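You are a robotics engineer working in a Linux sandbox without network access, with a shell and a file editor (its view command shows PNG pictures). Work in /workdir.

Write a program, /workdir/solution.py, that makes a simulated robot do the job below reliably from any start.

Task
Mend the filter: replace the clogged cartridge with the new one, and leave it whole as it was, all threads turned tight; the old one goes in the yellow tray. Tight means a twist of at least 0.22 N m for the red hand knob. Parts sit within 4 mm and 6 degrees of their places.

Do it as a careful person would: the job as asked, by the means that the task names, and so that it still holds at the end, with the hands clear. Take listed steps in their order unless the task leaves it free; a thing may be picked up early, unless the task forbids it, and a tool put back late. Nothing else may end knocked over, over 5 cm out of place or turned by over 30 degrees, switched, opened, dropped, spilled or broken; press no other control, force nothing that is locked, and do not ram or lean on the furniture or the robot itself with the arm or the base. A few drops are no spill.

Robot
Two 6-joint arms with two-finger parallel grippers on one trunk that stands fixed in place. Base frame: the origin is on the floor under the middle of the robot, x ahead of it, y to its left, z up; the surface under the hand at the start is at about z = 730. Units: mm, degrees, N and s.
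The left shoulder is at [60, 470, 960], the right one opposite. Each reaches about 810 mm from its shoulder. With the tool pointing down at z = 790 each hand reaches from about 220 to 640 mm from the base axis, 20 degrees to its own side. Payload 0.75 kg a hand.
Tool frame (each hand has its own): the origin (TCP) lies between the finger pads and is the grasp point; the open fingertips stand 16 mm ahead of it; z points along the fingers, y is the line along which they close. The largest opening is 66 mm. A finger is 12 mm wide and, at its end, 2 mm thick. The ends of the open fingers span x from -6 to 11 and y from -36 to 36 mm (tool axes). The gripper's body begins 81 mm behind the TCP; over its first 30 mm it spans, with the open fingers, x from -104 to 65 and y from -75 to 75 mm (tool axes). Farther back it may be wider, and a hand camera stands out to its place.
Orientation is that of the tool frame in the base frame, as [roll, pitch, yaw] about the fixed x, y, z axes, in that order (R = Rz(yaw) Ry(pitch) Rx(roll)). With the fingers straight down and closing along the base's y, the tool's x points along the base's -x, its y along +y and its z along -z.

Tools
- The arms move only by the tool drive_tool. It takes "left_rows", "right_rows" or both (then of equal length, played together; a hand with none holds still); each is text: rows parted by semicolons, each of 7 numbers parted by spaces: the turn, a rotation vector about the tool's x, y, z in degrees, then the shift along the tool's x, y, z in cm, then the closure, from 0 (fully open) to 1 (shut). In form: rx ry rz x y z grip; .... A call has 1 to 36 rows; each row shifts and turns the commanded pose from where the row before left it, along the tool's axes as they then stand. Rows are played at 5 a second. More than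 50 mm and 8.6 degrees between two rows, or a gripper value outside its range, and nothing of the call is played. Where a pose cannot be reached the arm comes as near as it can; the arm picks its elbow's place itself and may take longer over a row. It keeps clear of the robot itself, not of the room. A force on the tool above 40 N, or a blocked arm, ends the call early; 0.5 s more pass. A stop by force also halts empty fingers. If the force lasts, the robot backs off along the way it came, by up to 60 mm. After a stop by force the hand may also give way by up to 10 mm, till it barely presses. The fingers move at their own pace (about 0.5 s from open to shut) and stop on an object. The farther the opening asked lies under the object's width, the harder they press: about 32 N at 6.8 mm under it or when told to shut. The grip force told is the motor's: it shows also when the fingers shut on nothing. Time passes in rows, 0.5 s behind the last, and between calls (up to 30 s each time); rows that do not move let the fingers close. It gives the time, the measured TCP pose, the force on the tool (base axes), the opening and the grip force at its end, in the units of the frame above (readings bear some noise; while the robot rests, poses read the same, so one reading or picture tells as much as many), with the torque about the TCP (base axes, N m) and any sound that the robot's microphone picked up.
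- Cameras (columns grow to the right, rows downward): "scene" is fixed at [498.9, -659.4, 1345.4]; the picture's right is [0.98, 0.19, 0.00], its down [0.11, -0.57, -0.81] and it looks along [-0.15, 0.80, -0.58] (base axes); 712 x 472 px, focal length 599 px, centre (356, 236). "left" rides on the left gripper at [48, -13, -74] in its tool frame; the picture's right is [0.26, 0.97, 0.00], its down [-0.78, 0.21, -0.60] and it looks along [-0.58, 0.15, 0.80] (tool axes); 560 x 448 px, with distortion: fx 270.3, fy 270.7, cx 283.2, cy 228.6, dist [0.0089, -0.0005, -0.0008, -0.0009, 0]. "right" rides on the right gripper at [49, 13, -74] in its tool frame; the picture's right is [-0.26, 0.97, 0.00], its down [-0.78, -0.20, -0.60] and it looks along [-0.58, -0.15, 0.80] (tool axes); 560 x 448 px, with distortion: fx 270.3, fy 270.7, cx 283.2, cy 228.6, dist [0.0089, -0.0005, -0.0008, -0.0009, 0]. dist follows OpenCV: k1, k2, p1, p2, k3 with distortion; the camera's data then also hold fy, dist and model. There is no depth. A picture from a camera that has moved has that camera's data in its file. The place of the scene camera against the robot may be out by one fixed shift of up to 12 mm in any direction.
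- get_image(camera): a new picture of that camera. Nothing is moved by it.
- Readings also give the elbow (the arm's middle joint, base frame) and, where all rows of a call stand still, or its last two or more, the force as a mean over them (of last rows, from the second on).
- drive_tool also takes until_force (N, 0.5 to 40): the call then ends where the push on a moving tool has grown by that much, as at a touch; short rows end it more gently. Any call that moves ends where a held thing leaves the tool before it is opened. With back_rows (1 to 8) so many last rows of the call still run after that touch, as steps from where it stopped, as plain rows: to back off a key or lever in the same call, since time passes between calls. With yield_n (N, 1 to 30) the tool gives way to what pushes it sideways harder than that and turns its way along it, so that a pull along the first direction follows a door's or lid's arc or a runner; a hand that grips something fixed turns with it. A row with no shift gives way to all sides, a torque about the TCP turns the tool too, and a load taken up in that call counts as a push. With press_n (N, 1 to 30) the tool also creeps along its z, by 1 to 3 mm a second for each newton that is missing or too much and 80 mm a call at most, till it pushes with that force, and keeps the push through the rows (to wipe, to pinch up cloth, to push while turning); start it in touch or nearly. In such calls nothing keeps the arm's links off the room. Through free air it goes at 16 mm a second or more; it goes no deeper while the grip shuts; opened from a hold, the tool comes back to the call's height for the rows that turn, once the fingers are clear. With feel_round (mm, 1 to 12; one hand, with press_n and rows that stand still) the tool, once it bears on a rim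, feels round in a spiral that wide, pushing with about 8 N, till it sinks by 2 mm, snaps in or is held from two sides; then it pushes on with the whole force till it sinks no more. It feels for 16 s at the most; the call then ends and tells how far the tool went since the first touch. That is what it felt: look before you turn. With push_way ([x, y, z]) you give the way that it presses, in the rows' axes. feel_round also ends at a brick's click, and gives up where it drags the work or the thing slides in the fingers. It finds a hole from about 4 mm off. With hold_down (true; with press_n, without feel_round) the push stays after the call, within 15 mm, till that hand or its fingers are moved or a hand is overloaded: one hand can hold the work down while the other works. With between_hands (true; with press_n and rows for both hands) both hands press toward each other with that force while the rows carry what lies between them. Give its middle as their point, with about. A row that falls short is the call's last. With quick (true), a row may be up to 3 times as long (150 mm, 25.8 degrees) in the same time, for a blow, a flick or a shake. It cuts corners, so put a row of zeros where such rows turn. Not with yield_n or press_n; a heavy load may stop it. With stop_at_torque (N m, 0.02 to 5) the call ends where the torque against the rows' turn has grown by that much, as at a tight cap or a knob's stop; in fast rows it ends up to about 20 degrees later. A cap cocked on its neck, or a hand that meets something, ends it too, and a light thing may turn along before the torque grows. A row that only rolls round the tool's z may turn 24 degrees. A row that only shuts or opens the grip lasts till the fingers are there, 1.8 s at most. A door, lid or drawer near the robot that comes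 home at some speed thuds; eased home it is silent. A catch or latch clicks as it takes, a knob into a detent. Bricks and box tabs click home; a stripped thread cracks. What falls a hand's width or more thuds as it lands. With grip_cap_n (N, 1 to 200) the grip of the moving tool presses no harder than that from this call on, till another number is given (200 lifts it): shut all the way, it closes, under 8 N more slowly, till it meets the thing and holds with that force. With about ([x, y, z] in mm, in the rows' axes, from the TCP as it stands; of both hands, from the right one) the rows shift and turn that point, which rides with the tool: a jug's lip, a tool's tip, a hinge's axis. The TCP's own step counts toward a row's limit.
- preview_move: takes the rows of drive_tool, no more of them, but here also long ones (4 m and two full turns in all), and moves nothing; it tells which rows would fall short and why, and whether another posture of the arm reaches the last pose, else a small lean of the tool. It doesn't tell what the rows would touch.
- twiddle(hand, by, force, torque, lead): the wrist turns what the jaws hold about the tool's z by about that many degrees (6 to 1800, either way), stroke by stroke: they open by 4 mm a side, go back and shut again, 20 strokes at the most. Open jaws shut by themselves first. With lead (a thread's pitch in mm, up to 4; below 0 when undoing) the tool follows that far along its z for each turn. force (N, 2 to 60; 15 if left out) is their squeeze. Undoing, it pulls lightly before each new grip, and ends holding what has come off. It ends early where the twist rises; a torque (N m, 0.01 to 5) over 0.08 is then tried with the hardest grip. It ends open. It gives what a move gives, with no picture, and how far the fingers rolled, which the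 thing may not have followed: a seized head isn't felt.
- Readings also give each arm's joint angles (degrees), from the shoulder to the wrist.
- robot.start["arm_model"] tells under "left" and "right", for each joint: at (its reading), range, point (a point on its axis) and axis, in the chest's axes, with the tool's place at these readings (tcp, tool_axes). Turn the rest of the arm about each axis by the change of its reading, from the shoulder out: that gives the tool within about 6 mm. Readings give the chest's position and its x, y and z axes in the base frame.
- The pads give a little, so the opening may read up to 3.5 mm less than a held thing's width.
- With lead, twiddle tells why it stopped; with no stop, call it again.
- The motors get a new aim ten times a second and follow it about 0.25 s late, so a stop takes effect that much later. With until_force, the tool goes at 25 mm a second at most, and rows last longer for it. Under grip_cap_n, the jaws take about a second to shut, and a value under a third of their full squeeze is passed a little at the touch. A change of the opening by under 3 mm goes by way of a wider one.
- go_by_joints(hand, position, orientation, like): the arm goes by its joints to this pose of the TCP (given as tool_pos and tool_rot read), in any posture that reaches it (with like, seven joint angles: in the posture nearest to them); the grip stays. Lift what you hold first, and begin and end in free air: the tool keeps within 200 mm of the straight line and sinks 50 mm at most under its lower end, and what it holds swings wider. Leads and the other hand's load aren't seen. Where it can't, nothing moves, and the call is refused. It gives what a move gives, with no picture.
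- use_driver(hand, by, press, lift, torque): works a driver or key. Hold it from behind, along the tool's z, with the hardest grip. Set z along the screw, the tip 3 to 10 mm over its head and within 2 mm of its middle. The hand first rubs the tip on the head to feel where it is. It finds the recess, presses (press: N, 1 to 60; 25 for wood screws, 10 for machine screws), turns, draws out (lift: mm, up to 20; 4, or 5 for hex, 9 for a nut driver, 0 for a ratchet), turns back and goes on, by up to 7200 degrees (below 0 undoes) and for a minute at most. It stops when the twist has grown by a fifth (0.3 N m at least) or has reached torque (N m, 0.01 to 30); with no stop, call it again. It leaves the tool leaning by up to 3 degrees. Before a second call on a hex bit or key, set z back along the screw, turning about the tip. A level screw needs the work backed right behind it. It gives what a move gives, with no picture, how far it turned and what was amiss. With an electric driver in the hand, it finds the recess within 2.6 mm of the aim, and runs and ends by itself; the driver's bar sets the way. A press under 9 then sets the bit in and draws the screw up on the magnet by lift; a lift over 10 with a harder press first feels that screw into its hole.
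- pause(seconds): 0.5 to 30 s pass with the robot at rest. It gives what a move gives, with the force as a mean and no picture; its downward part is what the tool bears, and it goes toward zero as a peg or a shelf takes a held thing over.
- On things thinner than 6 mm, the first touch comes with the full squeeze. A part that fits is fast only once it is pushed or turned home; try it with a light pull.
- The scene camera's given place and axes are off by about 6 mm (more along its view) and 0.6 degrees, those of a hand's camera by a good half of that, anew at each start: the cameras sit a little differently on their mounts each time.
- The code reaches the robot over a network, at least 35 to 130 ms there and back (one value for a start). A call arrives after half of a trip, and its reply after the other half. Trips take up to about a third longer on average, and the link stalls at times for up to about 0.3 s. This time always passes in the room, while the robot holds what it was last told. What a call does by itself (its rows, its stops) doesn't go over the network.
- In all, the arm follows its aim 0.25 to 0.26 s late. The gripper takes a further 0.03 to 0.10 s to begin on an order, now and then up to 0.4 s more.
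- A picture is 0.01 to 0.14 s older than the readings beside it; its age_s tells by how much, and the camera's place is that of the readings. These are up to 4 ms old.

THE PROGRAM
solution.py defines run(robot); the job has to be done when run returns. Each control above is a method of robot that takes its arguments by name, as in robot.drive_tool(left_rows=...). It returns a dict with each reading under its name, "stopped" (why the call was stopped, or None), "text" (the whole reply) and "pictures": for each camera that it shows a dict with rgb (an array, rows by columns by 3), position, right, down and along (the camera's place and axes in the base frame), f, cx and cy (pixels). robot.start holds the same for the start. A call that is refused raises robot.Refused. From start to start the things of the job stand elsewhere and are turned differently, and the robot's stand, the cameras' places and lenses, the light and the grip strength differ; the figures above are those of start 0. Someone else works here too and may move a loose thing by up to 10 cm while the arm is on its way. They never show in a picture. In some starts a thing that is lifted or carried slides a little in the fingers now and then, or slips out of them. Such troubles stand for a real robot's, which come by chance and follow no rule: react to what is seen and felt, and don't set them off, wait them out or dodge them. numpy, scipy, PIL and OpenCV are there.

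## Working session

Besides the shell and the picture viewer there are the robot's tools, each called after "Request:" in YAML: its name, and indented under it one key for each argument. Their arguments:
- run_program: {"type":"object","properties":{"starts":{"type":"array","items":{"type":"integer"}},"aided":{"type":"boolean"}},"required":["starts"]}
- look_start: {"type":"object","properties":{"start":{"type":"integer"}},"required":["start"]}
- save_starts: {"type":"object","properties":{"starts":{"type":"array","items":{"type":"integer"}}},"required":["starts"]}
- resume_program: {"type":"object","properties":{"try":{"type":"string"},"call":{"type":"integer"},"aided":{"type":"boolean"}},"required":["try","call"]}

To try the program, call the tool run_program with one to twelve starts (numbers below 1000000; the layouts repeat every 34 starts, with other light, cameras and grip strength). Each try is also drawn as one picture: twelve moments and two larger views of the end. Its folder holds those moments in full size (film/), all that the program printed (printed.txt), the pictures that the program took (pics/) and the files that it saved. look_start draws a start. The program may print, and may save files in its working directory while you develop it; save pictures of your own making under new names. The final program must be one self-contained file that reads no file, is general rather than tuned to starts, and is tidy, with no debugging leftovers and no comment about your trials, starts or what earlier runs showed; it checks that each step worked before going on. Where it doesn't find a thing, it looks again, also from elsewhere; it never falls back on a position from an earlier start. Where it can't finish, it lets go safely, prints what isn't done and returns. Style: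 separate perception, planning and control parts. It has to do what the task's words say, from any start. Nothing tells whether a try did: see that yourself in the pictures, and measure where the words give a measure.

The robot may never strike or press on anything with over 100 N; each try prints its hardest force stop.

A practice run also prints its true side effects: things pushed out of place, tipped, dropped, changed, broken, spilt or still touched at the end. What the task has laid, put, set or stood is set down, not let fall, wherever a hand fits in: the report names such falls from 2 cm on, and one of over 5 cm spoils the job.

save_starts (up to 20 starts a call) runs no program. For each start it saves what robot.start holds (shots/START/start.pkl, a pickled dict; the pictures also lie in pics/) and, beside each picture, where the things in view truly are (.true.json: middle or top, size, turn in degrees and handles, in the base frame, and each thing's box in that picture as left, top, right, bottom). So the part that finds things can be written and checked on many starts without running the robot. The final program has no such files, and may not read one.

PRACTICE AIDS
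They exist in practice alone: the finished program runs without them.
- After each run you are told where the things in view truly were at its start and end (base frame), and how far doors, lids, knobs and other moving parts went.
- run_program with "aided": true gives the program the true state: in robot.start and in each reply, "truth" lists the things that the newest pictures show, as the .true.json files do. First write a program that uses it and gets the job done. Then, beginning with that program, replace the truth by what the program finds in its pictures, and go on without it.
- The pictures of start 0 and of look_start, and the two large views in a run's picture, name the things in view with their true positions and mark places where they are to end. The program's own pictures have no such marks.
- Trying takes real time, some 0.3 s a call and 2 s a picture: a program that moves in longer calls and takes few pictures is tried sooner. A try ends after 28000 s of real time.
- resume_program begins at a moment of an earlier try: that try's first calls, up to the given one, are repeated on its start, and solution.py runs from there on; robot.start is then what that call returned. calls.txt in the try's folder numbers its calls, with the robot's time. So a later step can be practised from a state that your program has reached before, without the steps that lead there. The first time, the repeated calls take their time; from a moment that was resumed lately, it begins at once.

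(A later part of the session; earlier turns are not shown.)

```bash
cd /workdir; ls; wc -l src/*.py dev/*.py; cat src/a_head.py src/b_vision.py
```

```text
__pycache__
dev
pics
runs
shots
solution.py
src
start0
  150 src/a_head.py
  252 src/b_vision.py
   96 src/c_models.py
  234 src/d_scene.py
  165 src/e_plan.py
  187 src/f_control.py
   30 dev/e1.py
   26 dev/e2.py
   39 dev/e3.py
   77 dev/fingers.py
   23 dev/kin.py
   29 dev/lib.py
   14 dev/mont.py
   33 dev/rec.py
   25 dev/shape.py
   40 dev/t1.py
   12 dev/t2.py
   13 dev/t3.py
   17 dev/t_start.py
   34 dev/v0.py
  113 dev/v1.py
   45 dev/xlib.py
 1654 total
"""Replace the clogged cartridge of the dust filter and close the filter again.

All places are given in the kit frame: its origin lies on the floor under the filter's
stud, x points across the board to the wall, y along the board to the tray, z up.
Units are mm, degrees, N and N m.
"""
from collections import namedtuple

import cv2
import numpy as np
from scipy.linalg import block_diag
from scipy.ndimage import gaussian_filter1d
from scipy.spatial.transform import Rotation

# ======================================================================================
# Geometry
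# ======================================================================================

EX, EY, EZ = np.eye(3)
SWIVEL, SHOULDER, ELBOW, FOREARM, WRIST, ROLL = range(6)


def vec(*values):
    return np.array(values, float)


def norm(v):
    return np.linalg.norm(v, axis=-1)


def unit(v):
    v = np.asarray(v, float)
    return v / (norm(v)[..., None] + 1e-12)


def turn(rotvec):
    return Rotation.from_rotvec(np.asarray(rotvec, float), degrees=True).as_matrix()


def rotvec(matrix):
    return Rotation.from_matrix(matrix).as_rotvec(degrees=True)


def turn_onto(a, b):
    """The smallest rotation that takes direction a to direction b."""
    axis = np.cross(a, b)
    return turn(unit(axis) * np.degrees(np.arctan2(norm(axis), np.dot(a, b))))


def level(angle):
    """The level unit vector at this angle from x."""
    return vec(np.cos(np.radians(angle)), np.sin(np.radians(angle)), 0)


def bearing(v):
    return float(np.degrees(np.arctan2(v[1], v[0])))


def wrapped(angle, period=360):
    return (angle + period / 2) % period - period / 2


def angle_between(a, b):
    return float(np.degrees(np.arctan2(norm(np.cross(a, b)), np.dot(a, b))))


class Pose:
    """A rigid transform; `a @ b` chains two of them, `a(points)` maps points."""

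    def __init__(self, p=(0, 0, 0), R=None):
        self.p = np.array(p, float)
        self.R = np.eye(3) if R is None else np.array(R, float)

    def __matmul__(self, other):
        return Pose(self.p + self.R @ other.p, self.R @ other.R)

    def __call__(self, points):
        return np.asarray(points, float) @ self.R.T + self.p

    @property
    def axis(self):
        return self.R[:, 2]

    def inverse(self):
        return Pose(-self.R.T @ self.p, self.R.T)

    def shifted(self, step):
        return Pose(self.p + step, self.R)

    def nudged(self, twist):
        """Turned about its own origin by twist[:3] and shifted by twist[3:]."""
        return Pose(self.p + twist[3:6], turn(twist[:3]) @ self.R)

    def spun(self, angle):
        """Turned about its own z."""
        return Pose(self.p, self.R @ turn(angle * EZ))

    def twist_to(self, other):
        return np.r_[rotvec(other.R @ self.R.T), other.p - self.p]


class Kinematics:
    """One arm's six joints, from the robot's own arm model, in the base frame."""

    def __init__(self, start, side):
        model = start["arm_model"][side]
        chest = Pose(start["chest position"], np.array(start["chest axes"]).T)
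        self.joints = [i for i, (lo, hi) in enumerate(model["range"]) if hi > lo]
        self.rest = np.array(model["at"], float)[self.joints]
        self.limits = np.array(model["range"], float)[self.joints]
        self.points = chest(model["point"])[self.joints]
        self.axes = unit(np.array(model["axis"])[self.joints] @ chest.R.T)
        tool_axes = Rotation.from_matrix(np.array(model["tool_axes"]).T).as_matrix()
        self.tool = chest @ Pose(model["tcp"], tool_axes)
        self.shoulder = self.points[SHOULDER]

    def chain(self, q):
        """The tool's pose, and each joint's axis and a point on it."""
        R, t, axes, points = np.eye(3), np.zeros(3), [], []
        for Q, axis, point in zip(turn(self.axes * (q - self.rest)[:, None]), self.axes, self.points):
            axes.append(R @ axis)
            points.append(R @ point + t)
            R, t = R @ Q, t + R @ (point - Q @ point)
        return Pose(t, R) @ self.tool, np.array(axes), np.array(points)

    def forward(self, q):
        return self.chain(q)[0]

    def velocities(self, q, point=(0, 0, 0)):
        """The tool's turn and the shift of a point in its frame for one degree of each joint."""
        pose, axes, points = self.chain(q)
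        return pose, np.vstack([axes.T, np.radians(np.cross(axes, pose(point) - points)).T])

    def inverse(self, goal, q):
        """The joint angles near q that come closest to the goal, and by how much they miss it."""
        weight, q = vec(4, 4, 4, 1, 1, 1), q.copy()
        pose, J = self.velocities(q)
        q[ROLL] += rotvec(goal.R @ (turn_onto(pose.axis, goal.axis) @ pose.R).T) @ J[:3, ROLL]
        for _ in range(40):
            pose, J = self.velocities(q)
            error, J = pose.twist_to(goal) * weight, J * weight[:, None]
            step = np.linalg.solve(J.T @ J + np.eye(6) * (0.01 + 0.01 * norm(error)), J.T @ error)
            q, before = q + step * min(1, 15 / (abs(step).max() + 1e-9)), q
            q[:ROLL] = np.clip(q[:ROLL], *self.limits[:ROLL].T)
            if abs(q - before).max() < 2e-3:
                break
        q[ROLL] = wrapped(q[ROLL])
        return q, float(norm(error))


# ======================================================================================
# Perception: pictures, model edges and fitting
# ======================================================================================

COLOURS = {
    "board": (122, 141, 127), "wood": (195, 176, 138), "wall": (186, 187, 173),
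    "label": (225, 230, 225), "pot": (62, 80, 125), "tray": (225, 220, 65),
    "knob": (195, 60, 55), "cap": (65, 130, 195), "black": (40, 40, 38),
    "neck": (62, 60, 58), "brass": (200, 160, 50),
}


def tone(rgb):
    """Colour as (damped brightness, redness, blueness), little changed by the light."""
    log = np.log(np.asarray(rgb, np.float32) + 10)
    return np.stack([0.35 * log[..., 1], log[..., 0] - log[..., 1], log[..., 2] - log[..., 1]], -1)


TONES = {name: tone(rgb) for name, rgb in COLOURS.items()}
TONES[None] = np.full(3, np.nan, np.float32)


def sample(image, pixels):
    pixels = pixels.astype(np.float32)
    return cv2.remap(image, pixels[..., 0], pixels[..., 1], cv2.INTER_LINEAR, borderMode=cv2.BORDER_REPLICATE)


class Picture:
    """One picture with its lens; `camera` is the camera's pose as far as it is known."""

    def __init__(self, data, gain=1.0):
        self.rgb = np.asarray(data["rgb"], np.float32) * np.float32(gain)
        self.size = vec(*self.rgb.shape[1::-1])
        self.focal = vec(data["f"], data.get("fy", data["f"]))
        self.centre = vec(data["cx"], data["cy"]) - 0.5
        self.dist = np.array(data.get("dist", np.zeros(5)), float)
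        axes = np.column_stack([data["right"], data["down"], data["along"]])
        self.told = Pose(data["position"], Rotation.from_matrix(axes).as_matrix())
        self.camera = self.told
        self.tones = tone(cv2.GaussianBlur(self.rgb, (0, 0), 1.0))
        self.covered = np.zeros(self.rgb.shape[:2], np.uint8)

    def pixels(self, seen):
        """Where points that are given in the camera's frame show."""
        depth = np.maximum(seen[..., 2], 1e-3)
        x, y = seen[..., 0] / depth, seen[..., 1] / depth
        k1, k2, p1, p2 = self.dist[:4]
        r2 = np.minimum(x * x + y * y, 6)
        radial = 1 + r2 * (k1 + k2 * r2)
        bent = np.stack([x * radial + 2 * p1 * x * y + p2 * (r2 + 2 * x * x),
                         y * radial + 2 * p2 * x * y + p1 * (r2 + 2 * y * y)], -1)
        return bent * self.focal + self.centre

    def project(self, points):
        return self.pixels(self.camera.inverse()(points))

    def shows(self, pixels, margin=3):
        inside = ((pixels > margin) & (pixels < self.size - 1 - margin)).all(-1)
        index = np.where(inside[..., None], pixels, 0).round().astype(int)
        return inside & (self.covered[index[..., 1], index[..., 0]] == 0)

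    def cover(self, seen, rim=4):
        """Leaves out the part of the picture that a body (points in the camera's frame) hides."""
        hull = cv2.convexHull(np.clip(self.pixels(seen), -3000, 3000).astype(np.int32))
        cv2.fillConvexPoly(self.covered, hull, 1)
        cv2.polylines(self.covered, [hull], True, 1, 2 * rim)

    def rays(self, pixels):
        K = np.array([[self.focal[0], 0, self.centre[0]], [0, self.focal[1], self.centre[1]], [0, 0, 1]])
        flat = cv2.undistortPoints(np.asarray(pixels, float).reshape(-1, 1, 2), K, self.dist)[:, 0]
        return np.column_stack([flat, np.ones(len(flat))]) @ self.camera.R.T

    def on_level(self, pixels, z):
        """The points at height z that show at these pixels."""
        rays = self.rays(pixels)
        return self.camera.p + rays * ((z - self.camera.p[2]) / np.minimum(rays[:, 2:], -1e-3))


class Edges:
    """Points on a model's edges: tangent, the way to the inner side, and both sides' tones."""

    def __init__(self, points=(), tangents=EX, inward=EY, inner=None, outer=None):
        self.points = np.asarray(points, float).reshape(-1, 3)
        parts = [TONES[t] if t is None or isinstance(t, str) else t for t in (inner, outer)]
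        self.tangents, self.inward, self.inner, self.outer = (
            np.broadcast_to(part, self.points.shape) for part in (tangents, inward, *parts))

    def _parts(self):
        return self.points, self.tangents, self.inward, self.inner, self.outer

    def __len__(self):
        return len(self.points)

    def __getitem__(self, chosen):
        return Edges(*(part[chosen] for part in self._parts()))

    def __add__(self, other):
        return Edges(*(np.vstack(pair) for pair in zip(self._parts(), other._parts())))

    def placed(self, pose):
        return Edges(pose(self.points), self.tangents @ pose.R.T, self.inward @ pose.R.T, self.inner, self.outer)


def line_edge(a, b, inward, inner, outer, count):
    a, b = np.asarray(a, float), np.asarray(b, float)
    share = (np.arange(count)[:, None] + 0.5) / count
    return Edges(a + share * (b - a), unit(b - a), np.asarray(inward, float), inner, outer)


def behind_cylinder(points, eye, foot, radius, height):
    """Which points an upright cylinder hides from the eye."""
    way = eye - points
    rise = np.where(abs(way[:, 2]) < 1e-6, 1e-6, way[:, 2])
    span = np.sort(np.clip([(foot[2] + h - points[:, 2]) / rise for h in (0, height)], 0, 1), axis=0)
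    offset = points[:, :2] - foot[:2]
    nearest = np.clip(-(offset * way[:, :2]).sum(1) / ((way[:, :2] ** 2).sum(1) + 1e-9), *span)
    return (norm(offset + nearest[:, None] * way[:, :2]) < radius) & (span[1] > span[0])


def edge_frames(picture, edges, to_camera):
    """Each edge point's pixel, its outward normal and tangent there, and whether it is in view."""
    seen = to_camera(edges.points)
    at = picture.pixels(seen)
    along = unit(picture.pixels(to_camera(edges.points + 0.3 * edges.tangents)) - at)
    normal = np.column_stack([-along[:, 1], along[:, 0]])
    inward = picture.pixels(to_camera(edges.points + 0.3 * edges.inward)) - at
    normal *= np.where((normal * inward).sum(1) > 0, -1, 1)[:, None]
    return at, normal, along, (seen[:, 2] > 15) & picture.shows(at)


def edge_score(a, b, inner, outer):
    """How well tones a and b fit the two sides of an edge; an unknown outer side is any other tone."""
    least = np.where(np.isnan(outer[..., 0]), 0.26, 0.12)
    outer = np.where(np.isnan(outer), b, outer)
    step = inner - outer
    size = np.maximum(norm(step), least)
    strength = ((a - b) * step).sum(-1) / size ** 2
    astray = norm(a - b - strength[..., None] * step) / size
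    misfit = np.maximum(norm(a - inner), norm(b - outer)) / (0.17 + 0.25 * size)
    return np.clip(strength, 0, 1.2) * np.exp(-0.5 * ((astray / 0.6) ** 2 + misfit ** 2))


def find_edges(picture, at, normal, along, inner, outer, reach):
    """Searches along each normal; gives the edge's offset in pixels and how well it fits."""
    gap = 4
    steps = np.arange(-reach - 3, reach + 3.01, 0.5)
    line = at[:, None] + steps[:, None] * normal[:, None]
    profile = sum(sample(picture.rgb, line + k * along[:, None]) for k in (-1.2, 0, 1.2)) / 3
    tones = tone(profile)
    score = edge_score(tones[:, :-2 * gap], tones[:, 2 * gap:], inner[:, None], outer[:, None])
    best = (score * np.exp(-0.5 * (steps[gap:-gap] / (1.5 * reach)) ** 2)).argmax(1)
    rows = np.arange(len(at))
    contrast = profile[rows, best] - profile[rows, best + 2 * gap]
    slope = -gaussian_filter1d((profile * contrast[:, None]).sum(2), 1.6, axis=1, order=1, mode="nearest")
    near = abs(np.arange(len(steps)) - (best + gap)[:, None]) <= gap
    peak = np.clip(np.where(near, slope, -np.inf).argmax(1), 1, len(steps) - 2)
    before, top, after = (slope[rows, peak + k] for k in (-1, 0, 1))
    fine = np.clip(0.5 * (before - after) / np.minimum(before - 2 * top + after, -1e-9), -1, 1)
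    return steps[peak] + 0.5 * fine, score[rows, best] * (top >= before) * (top >= after)


class Estimate:
    """A pose with the covariance of its turn and shift."""

    def __init__(self, pose, covariance):
        self.pose, self.covariance = pose, covariance


class Match:
    """How many of a model's edge points were looked for in a picture, and how many agree."""

    def __init__(self, count, tried):
        self.count, self.tried, self.share = count, tried, count / max(tried, 1)


def spread(*deviations):
    return np.diag(np.square(np.array(deviations, float)))


SEARCH_STAGES = ((18, 6), (12, 4), (8, 2), (5, 1), (3, 0.6), (2, 0.4))     # reach and tolerance in pixels


def fit_poses(picture, priors, views, reach=12):
    """Refines several estimates together by one picture; gives them and a Match for each view.

    A view is (model, place): model(eye) gives the edges that show from a point in the model's
    frame, and place(*poses) maps that frame into the camera's.
    """
    prior = block_diag(*(np.linalg.inv(estimate.covariance) for estimate in priors))
    twist = np.zeros(len(prior))

    def poses(guess):
        return [estimate.pose.nudged(part) for estimate, part in zip(priors, guess.reshape(-1, 6))]

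    def misses(guess):
        moved = poses(guess)
        return [((picture.pixels(place(*moved)(points)) - found) * across).sum(1)
                for (_, place), (points, found, across, _) in zip(views, pairs)]

    for search, tolerance in (stage for stage in SEARCH_STAGES if stage[0] <= reach):
        pairs = [pair_edges(picture, model, place(*poses(twist)), search) for model, place in views]
        miss = np.concatenate(misses(twist))
        J = np.column_stack([(np.concatenate(misses(twist + 1e-3 * e)) - miss) / 1e-3 for e in np.eye(len(twist))])
        for _ in range(4):
            weight = 1 / (1 + (miss / tolerance) ** 2)
            information = J.T @ (weight[:, None] * J) + prior
            step = -np.linalg.solve(information, J.T @ (weight * miss) + prior @ twist)
            twist, miss = twist + step, miss + J @ step
    covariance = np.linalg.inv(information)
    estimates = [Estimate(pose, covariance[6 * k:6 * k + 6, 6 * k:6 * k + 6]) for k, pose in enumerate(poses(twist))]
    return estimates, [Match(int((abs(miss) < 0.8).sum()), pair[3]) for miss, pair in zip(misses(twist), pairs)]


def pair_edges(picture, model, to_camera, reach):
    """A model's points, the pixels where their edges were found, the normals there, and how many were sought."""
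    edges = model(to_camera.inverse().p)
    at, normal, along, shown = edge_frames(picture, edges, to_camera)
    edges, at, normal, along = edges[shown], at[shown], normal[shown], along[shown]
    if not len(edges):
        return edges.points, at, normal, 0
    offset, score = find_edges(picture, at, normal, along, edges.inner, edges.outer, reach)
    good = score > 0.2
    return edges.points[good], (at + offset[:, None] * normal)[good], normal[good], len(edges)


def rate_guesses(picture, model, places, gap=4):
    """How well a model's edges agree with the picture at each of many similar places in the camera's frame."""
    middle = places[len(places) // 2]
    edges = model(middle.inverse().p)
    if not len(edges):
        return np.zeros(len(places))
    normal = edge_frames(picture, edges, middle)[1]
    seen = np.array([place(edges.points) for place in places])
    at = picture.pixels(seen)
    score = edge_score(sample(picture.tones, at - gap * normal), sample(picture.tones, at + gap * normal),
                       edges.inner, edges.outer)
    return (score * (seen[..., 2] > 15) * picture.shows(at)).sum(1)


def fit_pose(picture, model, place, covariance, guesses, reach=8, gap=4):
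    """Takes the best of the guesses at one pose and refines it; gives an Estimate and a Match."""
    best = rate_guesses(picture, model, [place(guess) for guess in guesses], gap).argmax() if len(guesses) > 1 else 0
    estimates, matches = fit_poses(picture, [Estimate(guesses[best], covariance)], [(model, place)], reach)
    return estimates[0], matches[0]


def grid(*spans):
    """All combinations of offsets; each span is (largest offset, step). The middle row is zero."""
    axes = [np.arange(-(reach // step), reach // step + 1) * step for reach, step in spans]
    return np.stack(np.meshgrid(*axes, indexing="ij"), -1).reshape(-1, len(spans))
```

```bash
cd /workdir; cat src/c_models.py src/d_scene.py
```

```text
# ======================================================================================
# Perception: what the things look like
# ======================================================================================

BENCH_Z, BOARD_Z, WALL_X = 730.0, 742.0, 225.3
BOARD = (-124.0, 104.0, 314.0)          # the green mat: near x, far x, half length
LABEL = (-121.5, -107.0, 75.0)          # the white label, likewise
PLATE = (55.0, 60.0, 10.0)              # the pot's foot plate: half widths, height
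FULL_OPENING = 66.0

Drum = namedtuple("Drum", "radius low high colour dent", defaults=(0.0,))     # dent: between five lobes


def drum_outline(drum, count=60):
    """Points round a drum at height 0, and the tangents there."""
    angle = np.linspace(0, 2 * np.pi, count, endpoint=False)
    radius = drum.radius - drum.dent * (1 - np.cos(5 * angle)) / 2
    points = radius[:, None] * np.column_stack([np.cos(angle), np.sin(angle), 0 * angle])
    return points, unit(np.roll(points, -1, 0) - np.roll(points, 1, 0))


def drum_edges(drum, eye, count=60):
    """A drum's outline as seen from the eye."""
    points, tangents = drum_outline(drum, count)
    outward = np.cross(tangents, EZ)
    side_shows = ((eye - points) * outward).sum(1) > 0
    edges = Edges()
    for z, up in ((drum.high, 1), (drum.low, -1)):
        face_shows = up * (eye[2] - z) > 0
        rim = Edges(points + z * EZ, tangents, -outward if face_shows else -up * EZ, drum.colour, None)
        edges += rim[side_shows != face_shows]
    if not drum.dent and drum.high - drum.low > 8 and norm(eye[:2]) > drum.radius:
        for side in (-1, 1):
            out = level(bearing(eye) + side * np.degrees(np.arccos(drum.radius / norm(eye[:2]))))
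            foot = drum.radius * out
            edges += line_edge(foot + (drum.low + 1) * EZ, foot + (drum.high - 1) * EZ, -out, drum.colour, None, 6)
    return edges


def stack_edges(drums, eye):
    """The outlines of a stack of drums, without what the drums hide of each other."""
    edges = Edges()
    for drum in drums:
        if drum.colour:
            own = drum_edges(drum, eye)
            for other in drums:
                if other is not drum:
                    own = own[~behind_cylinder(own.points, eye, other.low * EZ, other.radius, other.high - other.low)]
            edges += own
    return edges


def board_edges(eye):
    """The edges of the fixed things: the mat, its label and the foot of the wall."""
    near, far, end = BOARD
    z = BOARD_Z
    edges = line_edge((far, -end, z), (far, end, z), -EX, "board", "wood", 90)
    edges += line_edge((WALL_X, -450, BENCH_Z), (WALL_X, 450, BENCH_Z), -EX, "wood", "wall", 70)
    for x, inward in zip(LABEL[:2], (EX, -EX)):
        edges += line_edge((x, -LABEL[2], z), (x, LABEL[2], z), inward, "label", "board", 25)
    for side in (-1, 1):
        edges += line_edge((near, side * 85, z), (near, side * end, z), EX, "board", "wood", 35)
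        edges += line_edge((near, side * end, z), (far, side * end, z), -side * EY, "board", "wood", 40)
        y = side * LABEL[2]
        edges += line_edge((LABEL[0] + 2, y, z), (LABEL[1] - 2, y, z), -side * EY, "label", "board", 6)
    return edges[~behind_cylinder(edges.points, eye, vec(0, 0, 750), 51, 108)]


def pot_edges(eye):
    """The edges of the pot's foot plate, in the pot's frame."""
    edges = Edges()
    for side in (-1, 1):
        for out, across, reach, half in ((side * EX, EY, *PLATE[:2]), (side * EY, EX, *PLATE[1::-1])):
            middle = out * reach + EZ * (2 if eye @ out > reach else PLATE[2])
            edges += line_edge(middle - (half - 4) * across, middle + (half - 4) * across, -out, "pot", "board", 26)
    return edges[~behind_cylinder(edges.points, eye, 8 * EZ, 51, 108)]


def finger_corners(side, opening, back):
    """Where a finger's two long outline edges are, this far back from its tip, in the tool frame."""
    y, z = opening / 2, 14.95 - back
    return (vec(-0.74 - 0.350 * back, side * (y - 0.08 + 0.095 * back), z),
            vec(8.83 + 0.211 * back, side * (y + 2.47 + 0.402 * back), z))


def finger_edges(eye):
    """The outline of the open fingers in the hand's camera."""
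    edges = Edges()
    for side in (-1, 1):
        far, near = zip(*(finger_corners(side, FULL_OPENING, back) for back in (3, 30, 50)))
        edges += line_edge((0.3, side * 33, 14.95), (7.8, side * 33, 14.95), -EZ, "black", None, 10)
        edges += line_edge(far[0], far[2], EX, "black", None, 22)
        edges += line_edge(near[0], near[1], -EX, "black", None, 20)
    return edges


# ======================================================================================
# Perception: where the things are
# ======================================================================================

STUD_TOP = 142.0                        # above the pot's foot
TRAY = (85.0, 60.0, 30.0)               # half widths, height
TRAY_Y, TRAY_FLOOR = 245.0, 746.0


class Trouble(Exception):
    """A step did not work."""


class Part:
    """A round part. Its frame has the origin in the middle of its foot and z along its axis.

    seat: the foot's height above the pot's foot when it is fitted. bore: the height at which
    it meets the stud's tip. grip: the height of the grasp point. rests: the ways in which it
    can lie, each as its tilt and the height of its origin.
    """

    def __init__(self, name, drums, size, seat, bore, grip, rests):
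        self.name, self.drums, self.seat, self.bore, self.grip, self.rests = name, drums, seat, bore, grip, rests
        self.radius, self.height = size
        self.head = drums[-1]
        self.pose = None
        self.fitted = False

    def edges(self, eye):
        return stack_edges(self.drums, eye)

    def hull(self):
        return np.vstack([drum_outline(drum, 20)[0] + z * EZ for drum in self.drums for z in (drum.low, drum.high)])

    @property
    def tilt(self):
        return angle_between(self.pose.axis, EZ)

    @property
    def middle(self):
        return self.pose(self.height / 2 * EZ)


def make_cartridge(name):
    drums = [Drum(26.8, 0.4, 4, "cap"), Drum(25, 4, 81, None), Drum(26.8, 81, 84.6, "cap")]
    return Part(name, drums, (27, 85), seat=20, bore=0, grip=71, rests=[(0, 0), (90, 26.5)])


def make_hood():
    return Part("hood", [Drum(19.7, 57.5, 76.7, "neck")], (49, 77), seat=54, bore=57, grip=76, rests=[(0, 0), (90, 48)])


def make_knob():
    drums = [Drum(8, 0.3, 9, "brass"), Drum(19.8, 10.1, 21.3, "knob", 3.07)]
    return Part("knob", drums, (20, 24), seat=131, bore=0, grip=20, rests=[(0, 0), (45, 5.7), (90, 16.5), (180, 24)])


def likeness(tones, colour, tolerance=0.2):
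    return np.exp(-0.5 * (norm(tones - TONES[colour]) / tolerance) ** 2)


def on_board(points, margin=0.0):
    x, y = points[..., 0], points[..., 1]
    return (x > BOARD[0] + margin) & (x < BOARD[1] - margin) & (abs(y) < BOARD[2] - margin)


def in_tray(points, tray, margin=0.0):
    return (abs(tray.inverse()(points)[..., :2]) < np.array(TRAY[:2]) - margin).all(-1)


def locate_kit(pictures):
    """The kit's origin in the base frame, roughly: where the colours of mat, bench and tray fit best."""
    names = ("board", "wood", "tray", "wall")
    points = np.column_stack([grid((200, 25), (400, 25)), np.full(17 * 33, BOARD_Z)])
    points = points[(norm(points[:, :2]) > 100) & (points[:, 0] > -180)]
    expected = np.where(in_tray(points, Pose(TRAY_Y * EY)), 2, np.where(on_board(points), 0, 1))
    points = np.vstack([points, [(WALL_X, y, BENCH_Z + 40) for y in range(-400, 401, 25)]])
    expected = np.r_[expected, np.full(33, 3)]
    origins = np.column_stack([grid((200, 10), (350, 10)) + (450, 0), np.zeros(41 * 71)])
    total = np.zeros(len(origins))
    for picture in pictures:
        alike = np.array([likeness(picture.tones, name) for name in names])
        kinds = np.where(alike.max(0) > 0.3, alike.argmax(0), -1)
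        at = picture.project(origins[:, None] + points)
        shown = picture.shows(at)
        index = np.where(shown[..., None], at, 0).astype(int)
        kind = kinds[index[..., 1], index[..., 0]]
        total += (np.where(kind == expected, np.where(expected == 1, 0.5, 1), -1) * (kind >= 0) * shown).sum(1)
    return origins[total.argmax()]


class Scene:
    """What is known of the things on the bench, in the kit frame."""

    def __init__(self):
        self.pot = Pose(BOARD_Z * EZ)
        self.tray = Pose(vec(0, TRAY_Y, BOARD_Z))
        self.old, self.new = make_cartridge("old cartridge"), make_cartridge("new cartridge")
        self.hood, self.knob = make_hood(), make_knob()
        self.parts = [self.old, self.new, self.hood, self.knob]
        for part in (self.old, self.hood, self.knob):
            part.pose, part.fitted = self.on_stud(part.seat), True

    def on_stud(self, height):
        return Pose(self.pot.p + height * EZ)

    def move_pot(self, pose):
        for part in self.parts:
            if part.fitted:
                part.pose = part.pose.shifted(pose.p - self.pot.p)
        self.pot = pose

    def floor(self, points):
        """The height of what a thing stands on there."""
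        return np.where(in_tray(points, self.tray), TRAY_FLOOR, np.where(on_board(points), BOARD_Z, BENCH_Z))

    def track(self, picture, part, guesses=None):
        """Looks for a resting part close to where it is thought to be; gives its pose and the Match."""
        pose = guesses or part.pose
        upright = angle_between(pose.axis, EZ) < 15
        spins = range(-36, 36, 12) if part.head.dent else [0]
        if upright:
            pose = Pose(pose.p, turn_onto(pose.axis, EZ) @ pose.R)
        covariance = spread(0.2, 0.2, 10, 6, 6, 3 if part.fitted else 1) if upright else spread(6, 6, 10, 6, 6, 4)
        guesses = [pose.spun(spin).shifted((*step, 0)) for spin in spins for step in grid((6, 2), (6, 2))]
        estimate, match = fit_pose(picture, part.edges, picture.camera.inverse().__matmul__, covariance, guesses, 8, 3)
        return estimate.pose, match

    def blob_poses(self, picture, part):
        """Poses in which the part could rest so that its head shows as one of the picture's coloured patches."""
        mask = (likeness(picture.tones, part.head.colour, 0.24) > 0.5) & (picture.covered == 0)
        mask = cv2.morphologyEx(mask.astype(np.uint8), cv2.MORPH_OPEN, np.ones((3, 3), np.uint8))
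        _, _, stats, centres = cv2.connectedComponentsWithStats(mask)
        largest = [k for k in np.argsort(-stats[:, 4])[:7] if k and stats[k, 4] > 50]
        head = (part.head.low + part.head.high) / 2 * EZ
        to_camera = picture.camera.inverse()
        for centre, (tilt, height) in ((centres[k], rest) for k in largest for rest in part.rests):
            groups = []
            for heading in range(0, 360, 15) if tilt % 180 else [0]:
                R = turn(heading * EZ) @ turn(tilt * EY)
                rise = height + (R @ head)[2]
                floor = self.floor(picture.on_level([centre], BOARD_Z + rise)[0])
                spot = picture.on_level([centre], floor + rise)[0]
                if -270 < spot[0] < WALL_X and abs(spot[1]) < 480 and norm(spot[:2] - self.pot.p[:2]) > 50:
                    groups.append([Pose(spot - R @ head + (*step, 0), R) for step in grid((12, 4), (12, 4))])
            rates = [rate_guesses(picture, part.edges, [to_camera @ pose for pose in group], 3) for group in groups]
            for k in np.argsort([-rate.max() for rate in rates])[:2]:
                yield groups[k][rates[k].argmax()]

    def find(self, picture, part):
        """Looks for a part where it was, then anywhere in the picture; notes its pose and tells whether it was found."""
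        def credible(match):
            return match.count >= 22 and match.share > 0.6

        if part.pose is not None:
            pose, match = self.track(picture, part)
            if credible(match):
                part.pose = pose
                return True
        others = [other.middle for other in self.parts if other is not part and other.pose is not None]
        found = [self.track(picture, part, guess) for guess in self.blob_poses(picture, part)]
        found = [(match.count * match.share, pose) for pose, match in found if credible(match) and match.count >= 30
                 and all(norm(pose(part.height / 2 * EZ) - other) > 35 for other in others)]
        if found:
            part.pose, part.fitted = max(found, key=lambda entry: entry[0])[1], False
        return bool(found)


class HandCamera:
    """A hand's camera: measures how it sits on the hand, where the hand is and how a part sits in the fingers."""

    def __init__(self, mount):
        self.told_mount = self.mount = mount
        self.finger_count = 0
        self.gain = np.ones(3)

    def prepare(self, data, opening):
        """The picture with its colours evened out and the fingers left out."""
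        picture = Picture(data, self.gain)
        if opening > FULL_OPENING - 0.5 and self.finger_count < 100:
            guesses = [self.told_mount.shifted(step) for step in grid((8, 2), (6, 2), (8, 2))]
            estimate, match = fit_pose(picture, finger_edges, Pose.inverse, spread(.25, .25, .25, 5, 5, 5), guesses, 18, 5)
            if match.count > max(self.finger_count, 60):
                self.mount, self.finger_count = estimate.pose, match.count
        for side in (-1, 1):
            corners = [*finger_corners(side, opening, 0), *finger_corners(side, opening, 62), finger_corners(side, opening, 78)[0]]
            picture.cover(self.mount.inverse()(corners))
        return picture

    def measure_hold(self, picture, part, hold):
        """The held part's pose in the tool frame, or None; leaves the part out of the picture."""
        pivot = Pose(part.grip * EZ)
        to_camera, grasp = self.mount.inverse(), hold @ pivot
        covariance = spread(1, 3, 10, 3, 1.5, 3)

        def place(pose):
            return to_camera @ pose @ pivot.inverse()

        spins = range(-36, 36, 12) if part.head.dent else [0]
        for guesses in ([grasp], [grasp.spun(spin).nudged(vec(0, tilt, 0, x, 0, z))
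                                  for spin in spins for tilt, x, z in grid((20, 5), (8, 2), (12, 3))]):
            estimate, match = fit_pose(picture, part.edges, place, covariance, guesses, 12, 5)
            if match.count >= 20 and match.share > 0.6:
                picture.cover(place(estimate.pose)(part.hull()))
                return estimate.pose @ pivot.inverse()
        picture.cover(place(grasp)(part.hull()))
        return None

    def locate(self, picture, tool, pot):
        """Refines the estimates of the tool and the pot; gives them and the Matches of board and pot."""
        def to_camera(pose, *_):
            return (pose @ self.mount).inverse()

        def all_edges(eye):
            return board_edges(eye) + pot_edges(pot.pose.inverse()(eye)).placed(pot.pose)

        doubt = np.sqrt(np.diag(tool.covariance)[:3].max() + np.diag(tool.covariance)[3:].max() / 25)
        if doubt > 0.8:
            axes, span = (tool.pose @ self.mount).R, min(3 * doubt, 12)
            guesses = [tool.pose.nudged(np.r_[axes @ step, 0, 0, 0]) for step in grid((span, 1), (span, 1), (min(span, 6), 2))]
            tool = Estimate(guesses[rate_guesses(picture, all_edges, [to_camera(g) for g in guesses]).argmax()], tool.covariance)
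        views = [(board_edges, to_camera), (pot_edges, lambda hand, pose: to_camera(hand) @ pose)]
        return fit_poses(picture, [tool, pot], views, 18 if doubt > 3 else 12 if doubt > 0.8 else 8)

    def balance(self, picture):
        """Sets the colour gain by the green mat."""
        at = picture.project(np.column_stack([grid((90, 15), (300, 20)), np.full(13 * 31, BOARD_Z)]))
        at = at[picture.shows(at)][None]
        if at.size:
            colours = sample(picture.rgb, at)[0][likeness(sample(picture.tones, at)[0], "board") > 0.4]
            if len(colours) > 40:
                self.gain = self.gain * (np.array(COLOURS["board"]) / np.median(colours, axis=0)) ** 0.7
```

```bash
cd /workdir; cat src/e_plan.py src/f_control.py
```

```text
# ======================================================================================
# Planning: grasps, free places and routes
# ======================================================================================

WRIST_LENGTH = 200.0                    # from the wrist's centre to the grasp point
EASY_REACH, FULL_REACH = 555.0, 598.0   # from the shoulder to the wrist's centre
ROLL_RANGE = 168.0
HOVER = 50.0                            # the height above a grasp from which it is aimed
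CARRY_LEAN = -12.0                      # the fingers' lean on hood and cartridge, which adds reach
UPSIDE_DOWN = np.diag([-1.0, 1.0, -1.0])


def hand_points(opening):
    """Points on the outside of the hand, in the tool frame."""
    points = []
    for side in (-1, 1):
        for back in range(0, 91, 15):
            far, near = finger_corners(side, opening, back)
            points += [far, near, (far[0], near[1], far[2]), (near[0], far[1], far[2])]
    points += [(x, y, z) for x in np.linspace(-104, 65, 7) for y in np.linspace(-75, 75, 7) for z in (-81, -115)]
    points += [(x, y, -62) for x in (35, 65) for y in (-30, 0, 30)]
    points += [50 * level(angle) - back * EZ for angle in range(0, 360, 45) for back in (150, 200, 245)]
    return np.array(points, float)


def outline_points(part):
    ring = part.radius * np.array([level(angle) for angle in range(0, 360, 30)] + [np.zeros(3)])
    return np.vstack([ring + z * EZ for z in np.linspace(0, part.height, 3)])


def clearance(scene, points, without=None):
    """The least distance from the points to the wall, the bench and the things on it."""
    drums = [(scene.pot, 82, 45), (scene.pot, 50, 65), (scene.pot, 5, STUD_TOP)]
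    drums += [(part.pose, part.radius, part.height) for part in scene.parts if part is not without and part.pose is not None]
    gaps = [WALL_X - points[..., 0], points[..., 2] - scene.floor(points) + 15]
    for pose, radius, height in drums:
        local = pose.inverse()(points)
        gaps.append(np.maximum(norm(local[..., :2]) - radius, abs(local[..., 2] - height / 2) - height / 2))
    local = scene.tray.inverse()(points)
    gaps.append(np.maximum(abs((abs(local[..., :2]) - TRAY[:2]).max(-1) + 2) - 2, local[..., 2] - TRAY[2]))
    return float(np.min(gaps))


def hold_for(part, lean):
    """How an upright part sits in a tool that leans by this much toward where its camera faces."""
    return Pose(part.grip * EZ, turn(-lean * EY) @ UPSIDE_DOWN).inverse()


def wrist_distance(arm, pose):
    """How far the wrist's centre is from the shoulder, truly or as read, whichever is more."""
    return max(norm(p.p - WRIST_LENGTH * p.axis - arm.kinematics.shoulder) for p in (arm.kit @ pose, arm.as_read(pose)))


def best_pose(scene, arm, poses, part, rise=HOVER):
    """Of the tool poses, the one that the arm takes most easily, also raised by `rise`; with its cost, or None."""
    rated = []
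    for pose in poses:
        reach = max(wrist_distance(arm, pose), wrist_distance(arm, pose.shifted(rise * EZ)))
        if reach < FULL_REACH:
            room = clearance(scene, pose(hand_points(FULL_OPENING)[8:]), part)
            if room > 6:
                rated.append((0.02 * reach + max(0, reach - EASY_REACH) + 3 * max(0, 25 - room), pose))
    best = None
    for cost, pose in sorted(rated, key=lambda entry: entry[0]):
        if best and cost > best[1]:
            break
        q, miss = arm.solve(pose)
        inside = (q - arm.kinematics.limits[:, 0] > 7) & (arm.kinematics.limits[:, 1] - q > 7)
        cost += 0.004 * abs(q[ROLL] - arm.joints[ROLL]) + max(0, 25 - q[WRIST])
        if miss < 1 and inside.all() and (best is None or cost < best[1]):
            best = pose, cost
    return best


def poses_around(place, hold, step=10):
    """The tool poses that put a round part, held like this, at the place."""
    return [place.spun(spin) @ hold.inverse() for spin in range(0, 360, step)]


def free_spot(scene, arms, part, lean):
    """The best free place on the board for a part that all these arms have to reach."""
    spots = np.column_stack([grid((110, 10), (300, 10)) - (10, 0), np.full(23 * 61, BOARD_Z)])
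    spots = spots[on_board(spots, min(part.radius, 40) + 4)]
    room = [(abs(scene.pot.inverse()(spots)[:, :2]) - (PLATE[0], 70)).max(1),
            (abs(scene.tray.inverse()(spots)[:, :2]) - TRAY[:2]).max(1)]
    for other in scene.parts:
        if other is not part and other.pose is not None and not other.fitted:
            room.append(norm(spots[:, :2] - other.middle[:2]) - (other.radius if other.tilt < 15 else other.height / 1.7) - 10)
    room = np.min(room, axis=0) - part.radius
    distance = np.array([norm((arm.kit(spots) - arm.kinematics.shoulder)[:, :2]) for arm in arms])
    cost = 2 * np.maximum(0, 35 - room) + np.maximum(0, distance.max(0) - 530) + 0.05 * norm(spots - scene.pot.p)
    cost += np.maximum(0, 330 - distance.min(0))
    order = [k for k in np.argsort(cost) if room[k] > 6 and distance[:, k].max() < 640]
    best = None
    for k in order[:60]:
        if best and cost[k] > best[1] - 11:
            break
        plans = [best_pose(scene, arm, poses_around(Pose(spots[k]), hold_for(part, lean), 20), part) for arm in arms]
        if all(plans):
            total = cost[k] + max(plan[1] for plan in plans)
            if best is None or total < best[1]:
                best = Pose(spots[k]), total
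    if best is None:
        raise Trouble(f"there is no free place for the {part.name}")
    return best[0]


def within_reach(arm, pose):
    """The pose, drawn in toward the shoulder as far as needed."""
    inward = unit((arm.kinematics.shoulder - arm.kit(pose.p)) * (1, 1, 0))
    for _ in range(3):
        pose = pose.shifted(inward * max(0, wrist_distance(arm, pose) - FULL_REACH + 4))
    return pose


def route(scene, arm, goal):
    """Joint angles that lead to the goal, over everything in the way and no higher than needed."""
    points = hand_points(arm.width)
    if arm.part:
        points = np.vstack([points, arm.hold(outline_points(arm.part))])
    start, end = arm.pose, arm.solve(goal)[0]
    needed = min(20, *(clearance(scene, pose(points), arm.part) - 3 for pose in (start, goal)))
    best = None
    for height in [0, *np.arange(max(start.p[2], goal.p[2]), 1130, 20)]:
        corners = [arm.joints]
        for pose, seed in ((start, arm.joints), (goal, end)):
            if height > pose.p[2]:
                corners.append(arm.solve(within_reach(arm, pose.shifted((height - pose.p[2]) * EZ)), seed)[0])
                corners[-1][ROLL] = np.clip(seed[ROLL] + wrapped(corners[-1][ROLL] - seed[ROLL]), -ROLL_RANGE, ROLL_RANGE)
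        path = joint_path(arm, corners + [end])
        room = clearance(scene, np.array([arm.as_true(arm.kinematics.forward(q))(points) for q in path]), arm.part)
        if room >= needed:
            return path
        if best is None or room > best[0]:
            best = room, path
    if best[0] < min(needed, 5) - 3:
        raise Trouble("there is no free way for the arm")
    return best[1]


def eased(count):
    """The shares of a way that is gone in about `count` rows, slowly at both ends."""
    pace = np.ones(count) if count < 2 else np.r_[0.4, np.ones(count - 1), 0.45, 0.2]
    return np.cumsum(pace) / pace.sum()


def joint_path(arm, corners, speed=36):
    path = []
    for a, b in zip(corners, corners[1:]):
        J = arm.kinematics.velocities((a + b) / 2)[1]
        count = int(max(norm(J[3:] @ (b - a)) / speed, norm(J[:3] @ (b - a)) / 7.5)) + 1
        path += [a + share * (b - a) for share in eased(count)]
    return path


def straight_path(arm, goal, speed):
    """Joint angles along the straight line to a pose, `speed` mm a row."""
    start, path, q = arm.pose, [], arm.joints
    twist = start.twist_to(goal)
    for share in eased(int(max(norm(twist[3:]) / speed, norm(twist[:3]) / 6)) + 1):
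        q = arm.solve(start.nudged(twist * share), q)[0]
        path.append(q)
    return path


# ======================================================================================
# Control: one arm
# ======================================================================================

JOINT_SAG = vec(0, -0.9, 0.2, 0, -0.2, 0)             # how far a joint at rest trails its aim
JOINT_SLACK = vec(0.1, 1.05, 0.36, 0.1, 0.17, 0.15)   # how much farther when it has to move
GRIP_FORCE = 32


class Slipped(Trouble):
    """The held part has left the fingers."""


class Arm:
    """Moves one hand to poses in the kit frame.

    The motors' readings are off by a slowly changing turn and shift, which each picture of
    the hand's camera measures anew. Sag and friction are learnt and made up joint by joint.
    """

    def __init__(self, robot, side, scene):
        self.robot, self.side, self.scene = robot, side, scene
        self.kinematics = Kinematics(robot.start, side)
        self.kit = Pose()
        self.error, self.error_covariance = np.zeros(6), spread(3, 3, 3, 15, 15, 5)
        self.sag, self.slack = JOINT_SAG.copy(), JOINT_SLACK.copy()
        self.closure = 0.0
        self.part = self.hold = None
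        self._take(robot.start)
        self.aim = self.looked_from = self.joints
        self.camera = HandCamera(self.read.inverse() @ Picture(robot.start["pictures"][side]).told)

    def _take(self, reply):
        def reading(name):
            return np.array(reply[f"{self.side}_{name}"], float)

        self.read = Pose(reading("tool_pos"), Rotation.from_euler("xyz", reading("tool_rot"), degrees=True).as_matrix())
        self.joints, _ = self.kinematics.inverse(self.read, reading("joint angles")[self.kinematics.joints])
        self.width, self.force, self.torque = float(reading("width")), reading("force"), reading("torque")

    def as_true(self, read):
        return (self.kit.inverse() @ read).nudged(self.error)

    def as_read(self, pose):
        return self.kit @ pose.nudged(-self.error)

    @property
    def pose(self):
        """The tool's true pose in the kit frame."""
        return self.as_true(self.read)

    @property
    def held_pose(self):
        return self.pose @ self.hold

    def solve(self, pose, seed=None):
        return self.kinematics.inverse(self.as_read(pose), self.joints if seed is None else seed)

    def _play(self, steps, **options):
        """Plays rows, each a turn and a shift in mm along the tool's axes; tells whether they all ran."""
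        for first in range(0, len(steps), 36):
            rows = "; ".join(" ".join(f"{value:.4f}" for value in (*step[:3], *(step[3:] / 10), self.closure))
                             for step in steps[first:first + 36])
            reply = self.robot.drive_tool(**{f"{self.side}_rows": rows}, **options)
            self._take(reply)
            if reply["stopped"]:
                self.aim = self.joints
            if self.part and self.width < 2 * self.part.head.radius - 12:
                part, self.part = self.part, None
                part.pose = self.pose @ self.hold
                raise Slipped(f"the {part.name} slipped out of the fingers")
            if reply["stopped"]:
                return False
        return True

    def _steps(self, aims):
        """The rows that lead through the joint aims."""
        steps = []
        for aim in aims:
            a, b = self.kinematics.forward(self.aim), self.kinematics.forward(aim)
            twist = a.twist_to(b)
            count = int(max(norm(twist[3:]) / 48, norm(twist[:3]) / 8.4)) + 1
            poses = [a.nudged(twist * k / count) for k in range(count + 1)]
            steps += [np.r_[rotvec(c.R.T @ d.R), c.R.T @ (d.p - c.p)] for c, d in zip(poses, poses[1:])]
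            self.aim = aim
        return steps

    def follow(self, path, free=True, **options):
        """Drives through a list of joint angles. A free move ends with the joints eased off."""
        start, reached, way, aims = self.joints, self.joints, np.zeros(6), []
        for q in path:
            moves = abs(q - reached) > 0.04
            way, reached = np.where(moves, np.sign(q - reached), way), np.where(moves, q, reached)
            aims.append(np.where(way != 0, reached + self.sag + way * self.slack, self.aim))
        aims += [aims[-1]] * 2 + [aims[-1] - way * self.slack] * free
        done = self._play(self._steps(aims), **options)
        if done and free:
            miss, far = (self.joints - reached) * abs(way), abs(reached - start) > 3
            self.sag = self.sag - np.where(far, 0.7, 0.45) * miss
            change = -np.where(far, 0.1, 0.2) * way * np.clip(miss, -0.6, 0.6)
            self.slack = np.clip(self.slack + change, 0.3 * JOINT_SLACK, 2.5 * JOINT_SLACK)
        return done

    def ease_off(self):
        """Ends any push or pull."""
        self._play(self._steps([self.joints + self.sag]))

    def travel(self, goal):
        if not self.follow(route(self.scene, self, goal)):
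            raise Trouble("the arm was stopped on its way")

    def move(self, goal, speed=20, **options):
        return self.follow(straight_path(self, goal, speed), **options)

    def settle(self, goal, point=(0, 0, 0), across=0.8, height=2.5):
        """Closes in on a nearby pose; the last millimetres of a point of the tool are left to the wrist."""
        for _ in range(6):
            off, q = goal(point) - self.pose(point), self.joints.copy()
            if norm(off[:2]) > 3 or abs(off[2]) > height or norm(self.pose.twist_to(goal)[:3]) > 1.2:
                q = self.solve(goal)[0]
            elif norm(off[:2]) > across:
                q[FOREARM:ROLL] += np.linalg.solve(self.kinematics.velocities(q, point)[1][3:5, FOREARM:ROLL], off[:2])
            else:
                break
            self.follow([q])

    def lifted(self, height, q=None):
        """The joint angles with the hand lifted by the shoulder alone, which keeps its aim best."""
        q = (self.joints if q is None else q).copy()
        q[SHOULDER] += height / self.kinematics.velocities(q)[1][5, SHOULDER]
        return q

    def above(self, goal, height):
        return self.as_true(self.kinematics.forward(self.lifted(height, self.solve(goal)[0])))

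    def lift(self, height, **options):
        count = int(abs(height) / 4) + 1
        return self.follow([self.lifted(height * (k + 1) / count) for k in range(count)], **options)

    def roll_to(self, angle, speed=23, **options):
        """Turns the last joint alone, `speed` degrees a row."""
        way = angle - self.aim[ROLL]
        count = int(abs(way) / speed) + 1
        sense = self.kinematics.axes[ROLL] @ self.kinematics.tool.axis
        self.aim = np.r_[self.aim[:ROLL], angle]
        return self._play([vec(0, 0, np.sign(sense) * way / count, 0, 0, 0)] * count + [np.zeros(6)], **options)

    def open(self, width=FULL_OPENING):
        if self.part:
            self.part.pose = self.held_pose
        self.part, self.closure = None, 1 - width / FULL_OPENING
        self._play([np.zeros(6)] * 2)

    def grip(self, part):
        """Shuts the fingers on a part that lies between them; tells whether they met it."""
        self.closure = 1.0
        self._play([np.zeros(6)] * 3, grip_cap_n=GRIP_FORCE)
        if abs(self.width + 1 + part.head.dent - 2 * part.head.radius) > 5:
            return False
        self.part, self.hold = part, self.pose.inverse() @ part.pose
        grasp = self.hold(part.grip * EZ)
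        upright = turn_onto(self.hold.axis, unit(self.hold.axis * (1, 0, 1))) @ self.hold.R
        self.hold = Pose(grasp * (1, 0, 1), upright) @ Pose(-part.grip * EZ)
        return True

    def look(self, data=None):
        """Takes a picture, and corrects by it the poses of the hand, the pot and the held part."""
        picture = self.camera.prepare(data or self.robot.get_image(camera=self.side)["pictures"][self.side], self.width)
        if self.part:
            self.hold = self.camera.measure_hold(picture, self.part, self.hold) or self.hold
        drift = norm((self.joints - self.looked_from)[:ROLL]) / 20 + abs(self.joints - self.looked_from)[ROLL] / 400
        covariance = self.error_covariance + spread(*[0.06 + 0.4 * drift] * 3, *[0.2 + 1.2 * drift] * 3)
        pot = Estimate(self.scene.pot, spread(0.01, 0.01, 1.5, 0.8, 0.8, 0.01))
        (tool, pot), (board, plate) = self.camera.locate(picture, Estimate(self.pose, covariance), pot)
        picture.located = board.count >= 30 and board.share > 0.35
        picture.plate = plate
        if picture.located:
            self.error = (self.kit.inverse() @ self.read).twist_to(tool.pose)
            self.error_covariance, self.looked_from = tool.covariance, self.joints
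            if plate.count >= 12:
                self.scene.move_pot(pot.pose)
        picture.camera = self.pose @ self.camera.mount
        if picture.located:
            self.camera.balance(picture)
        return picture
```

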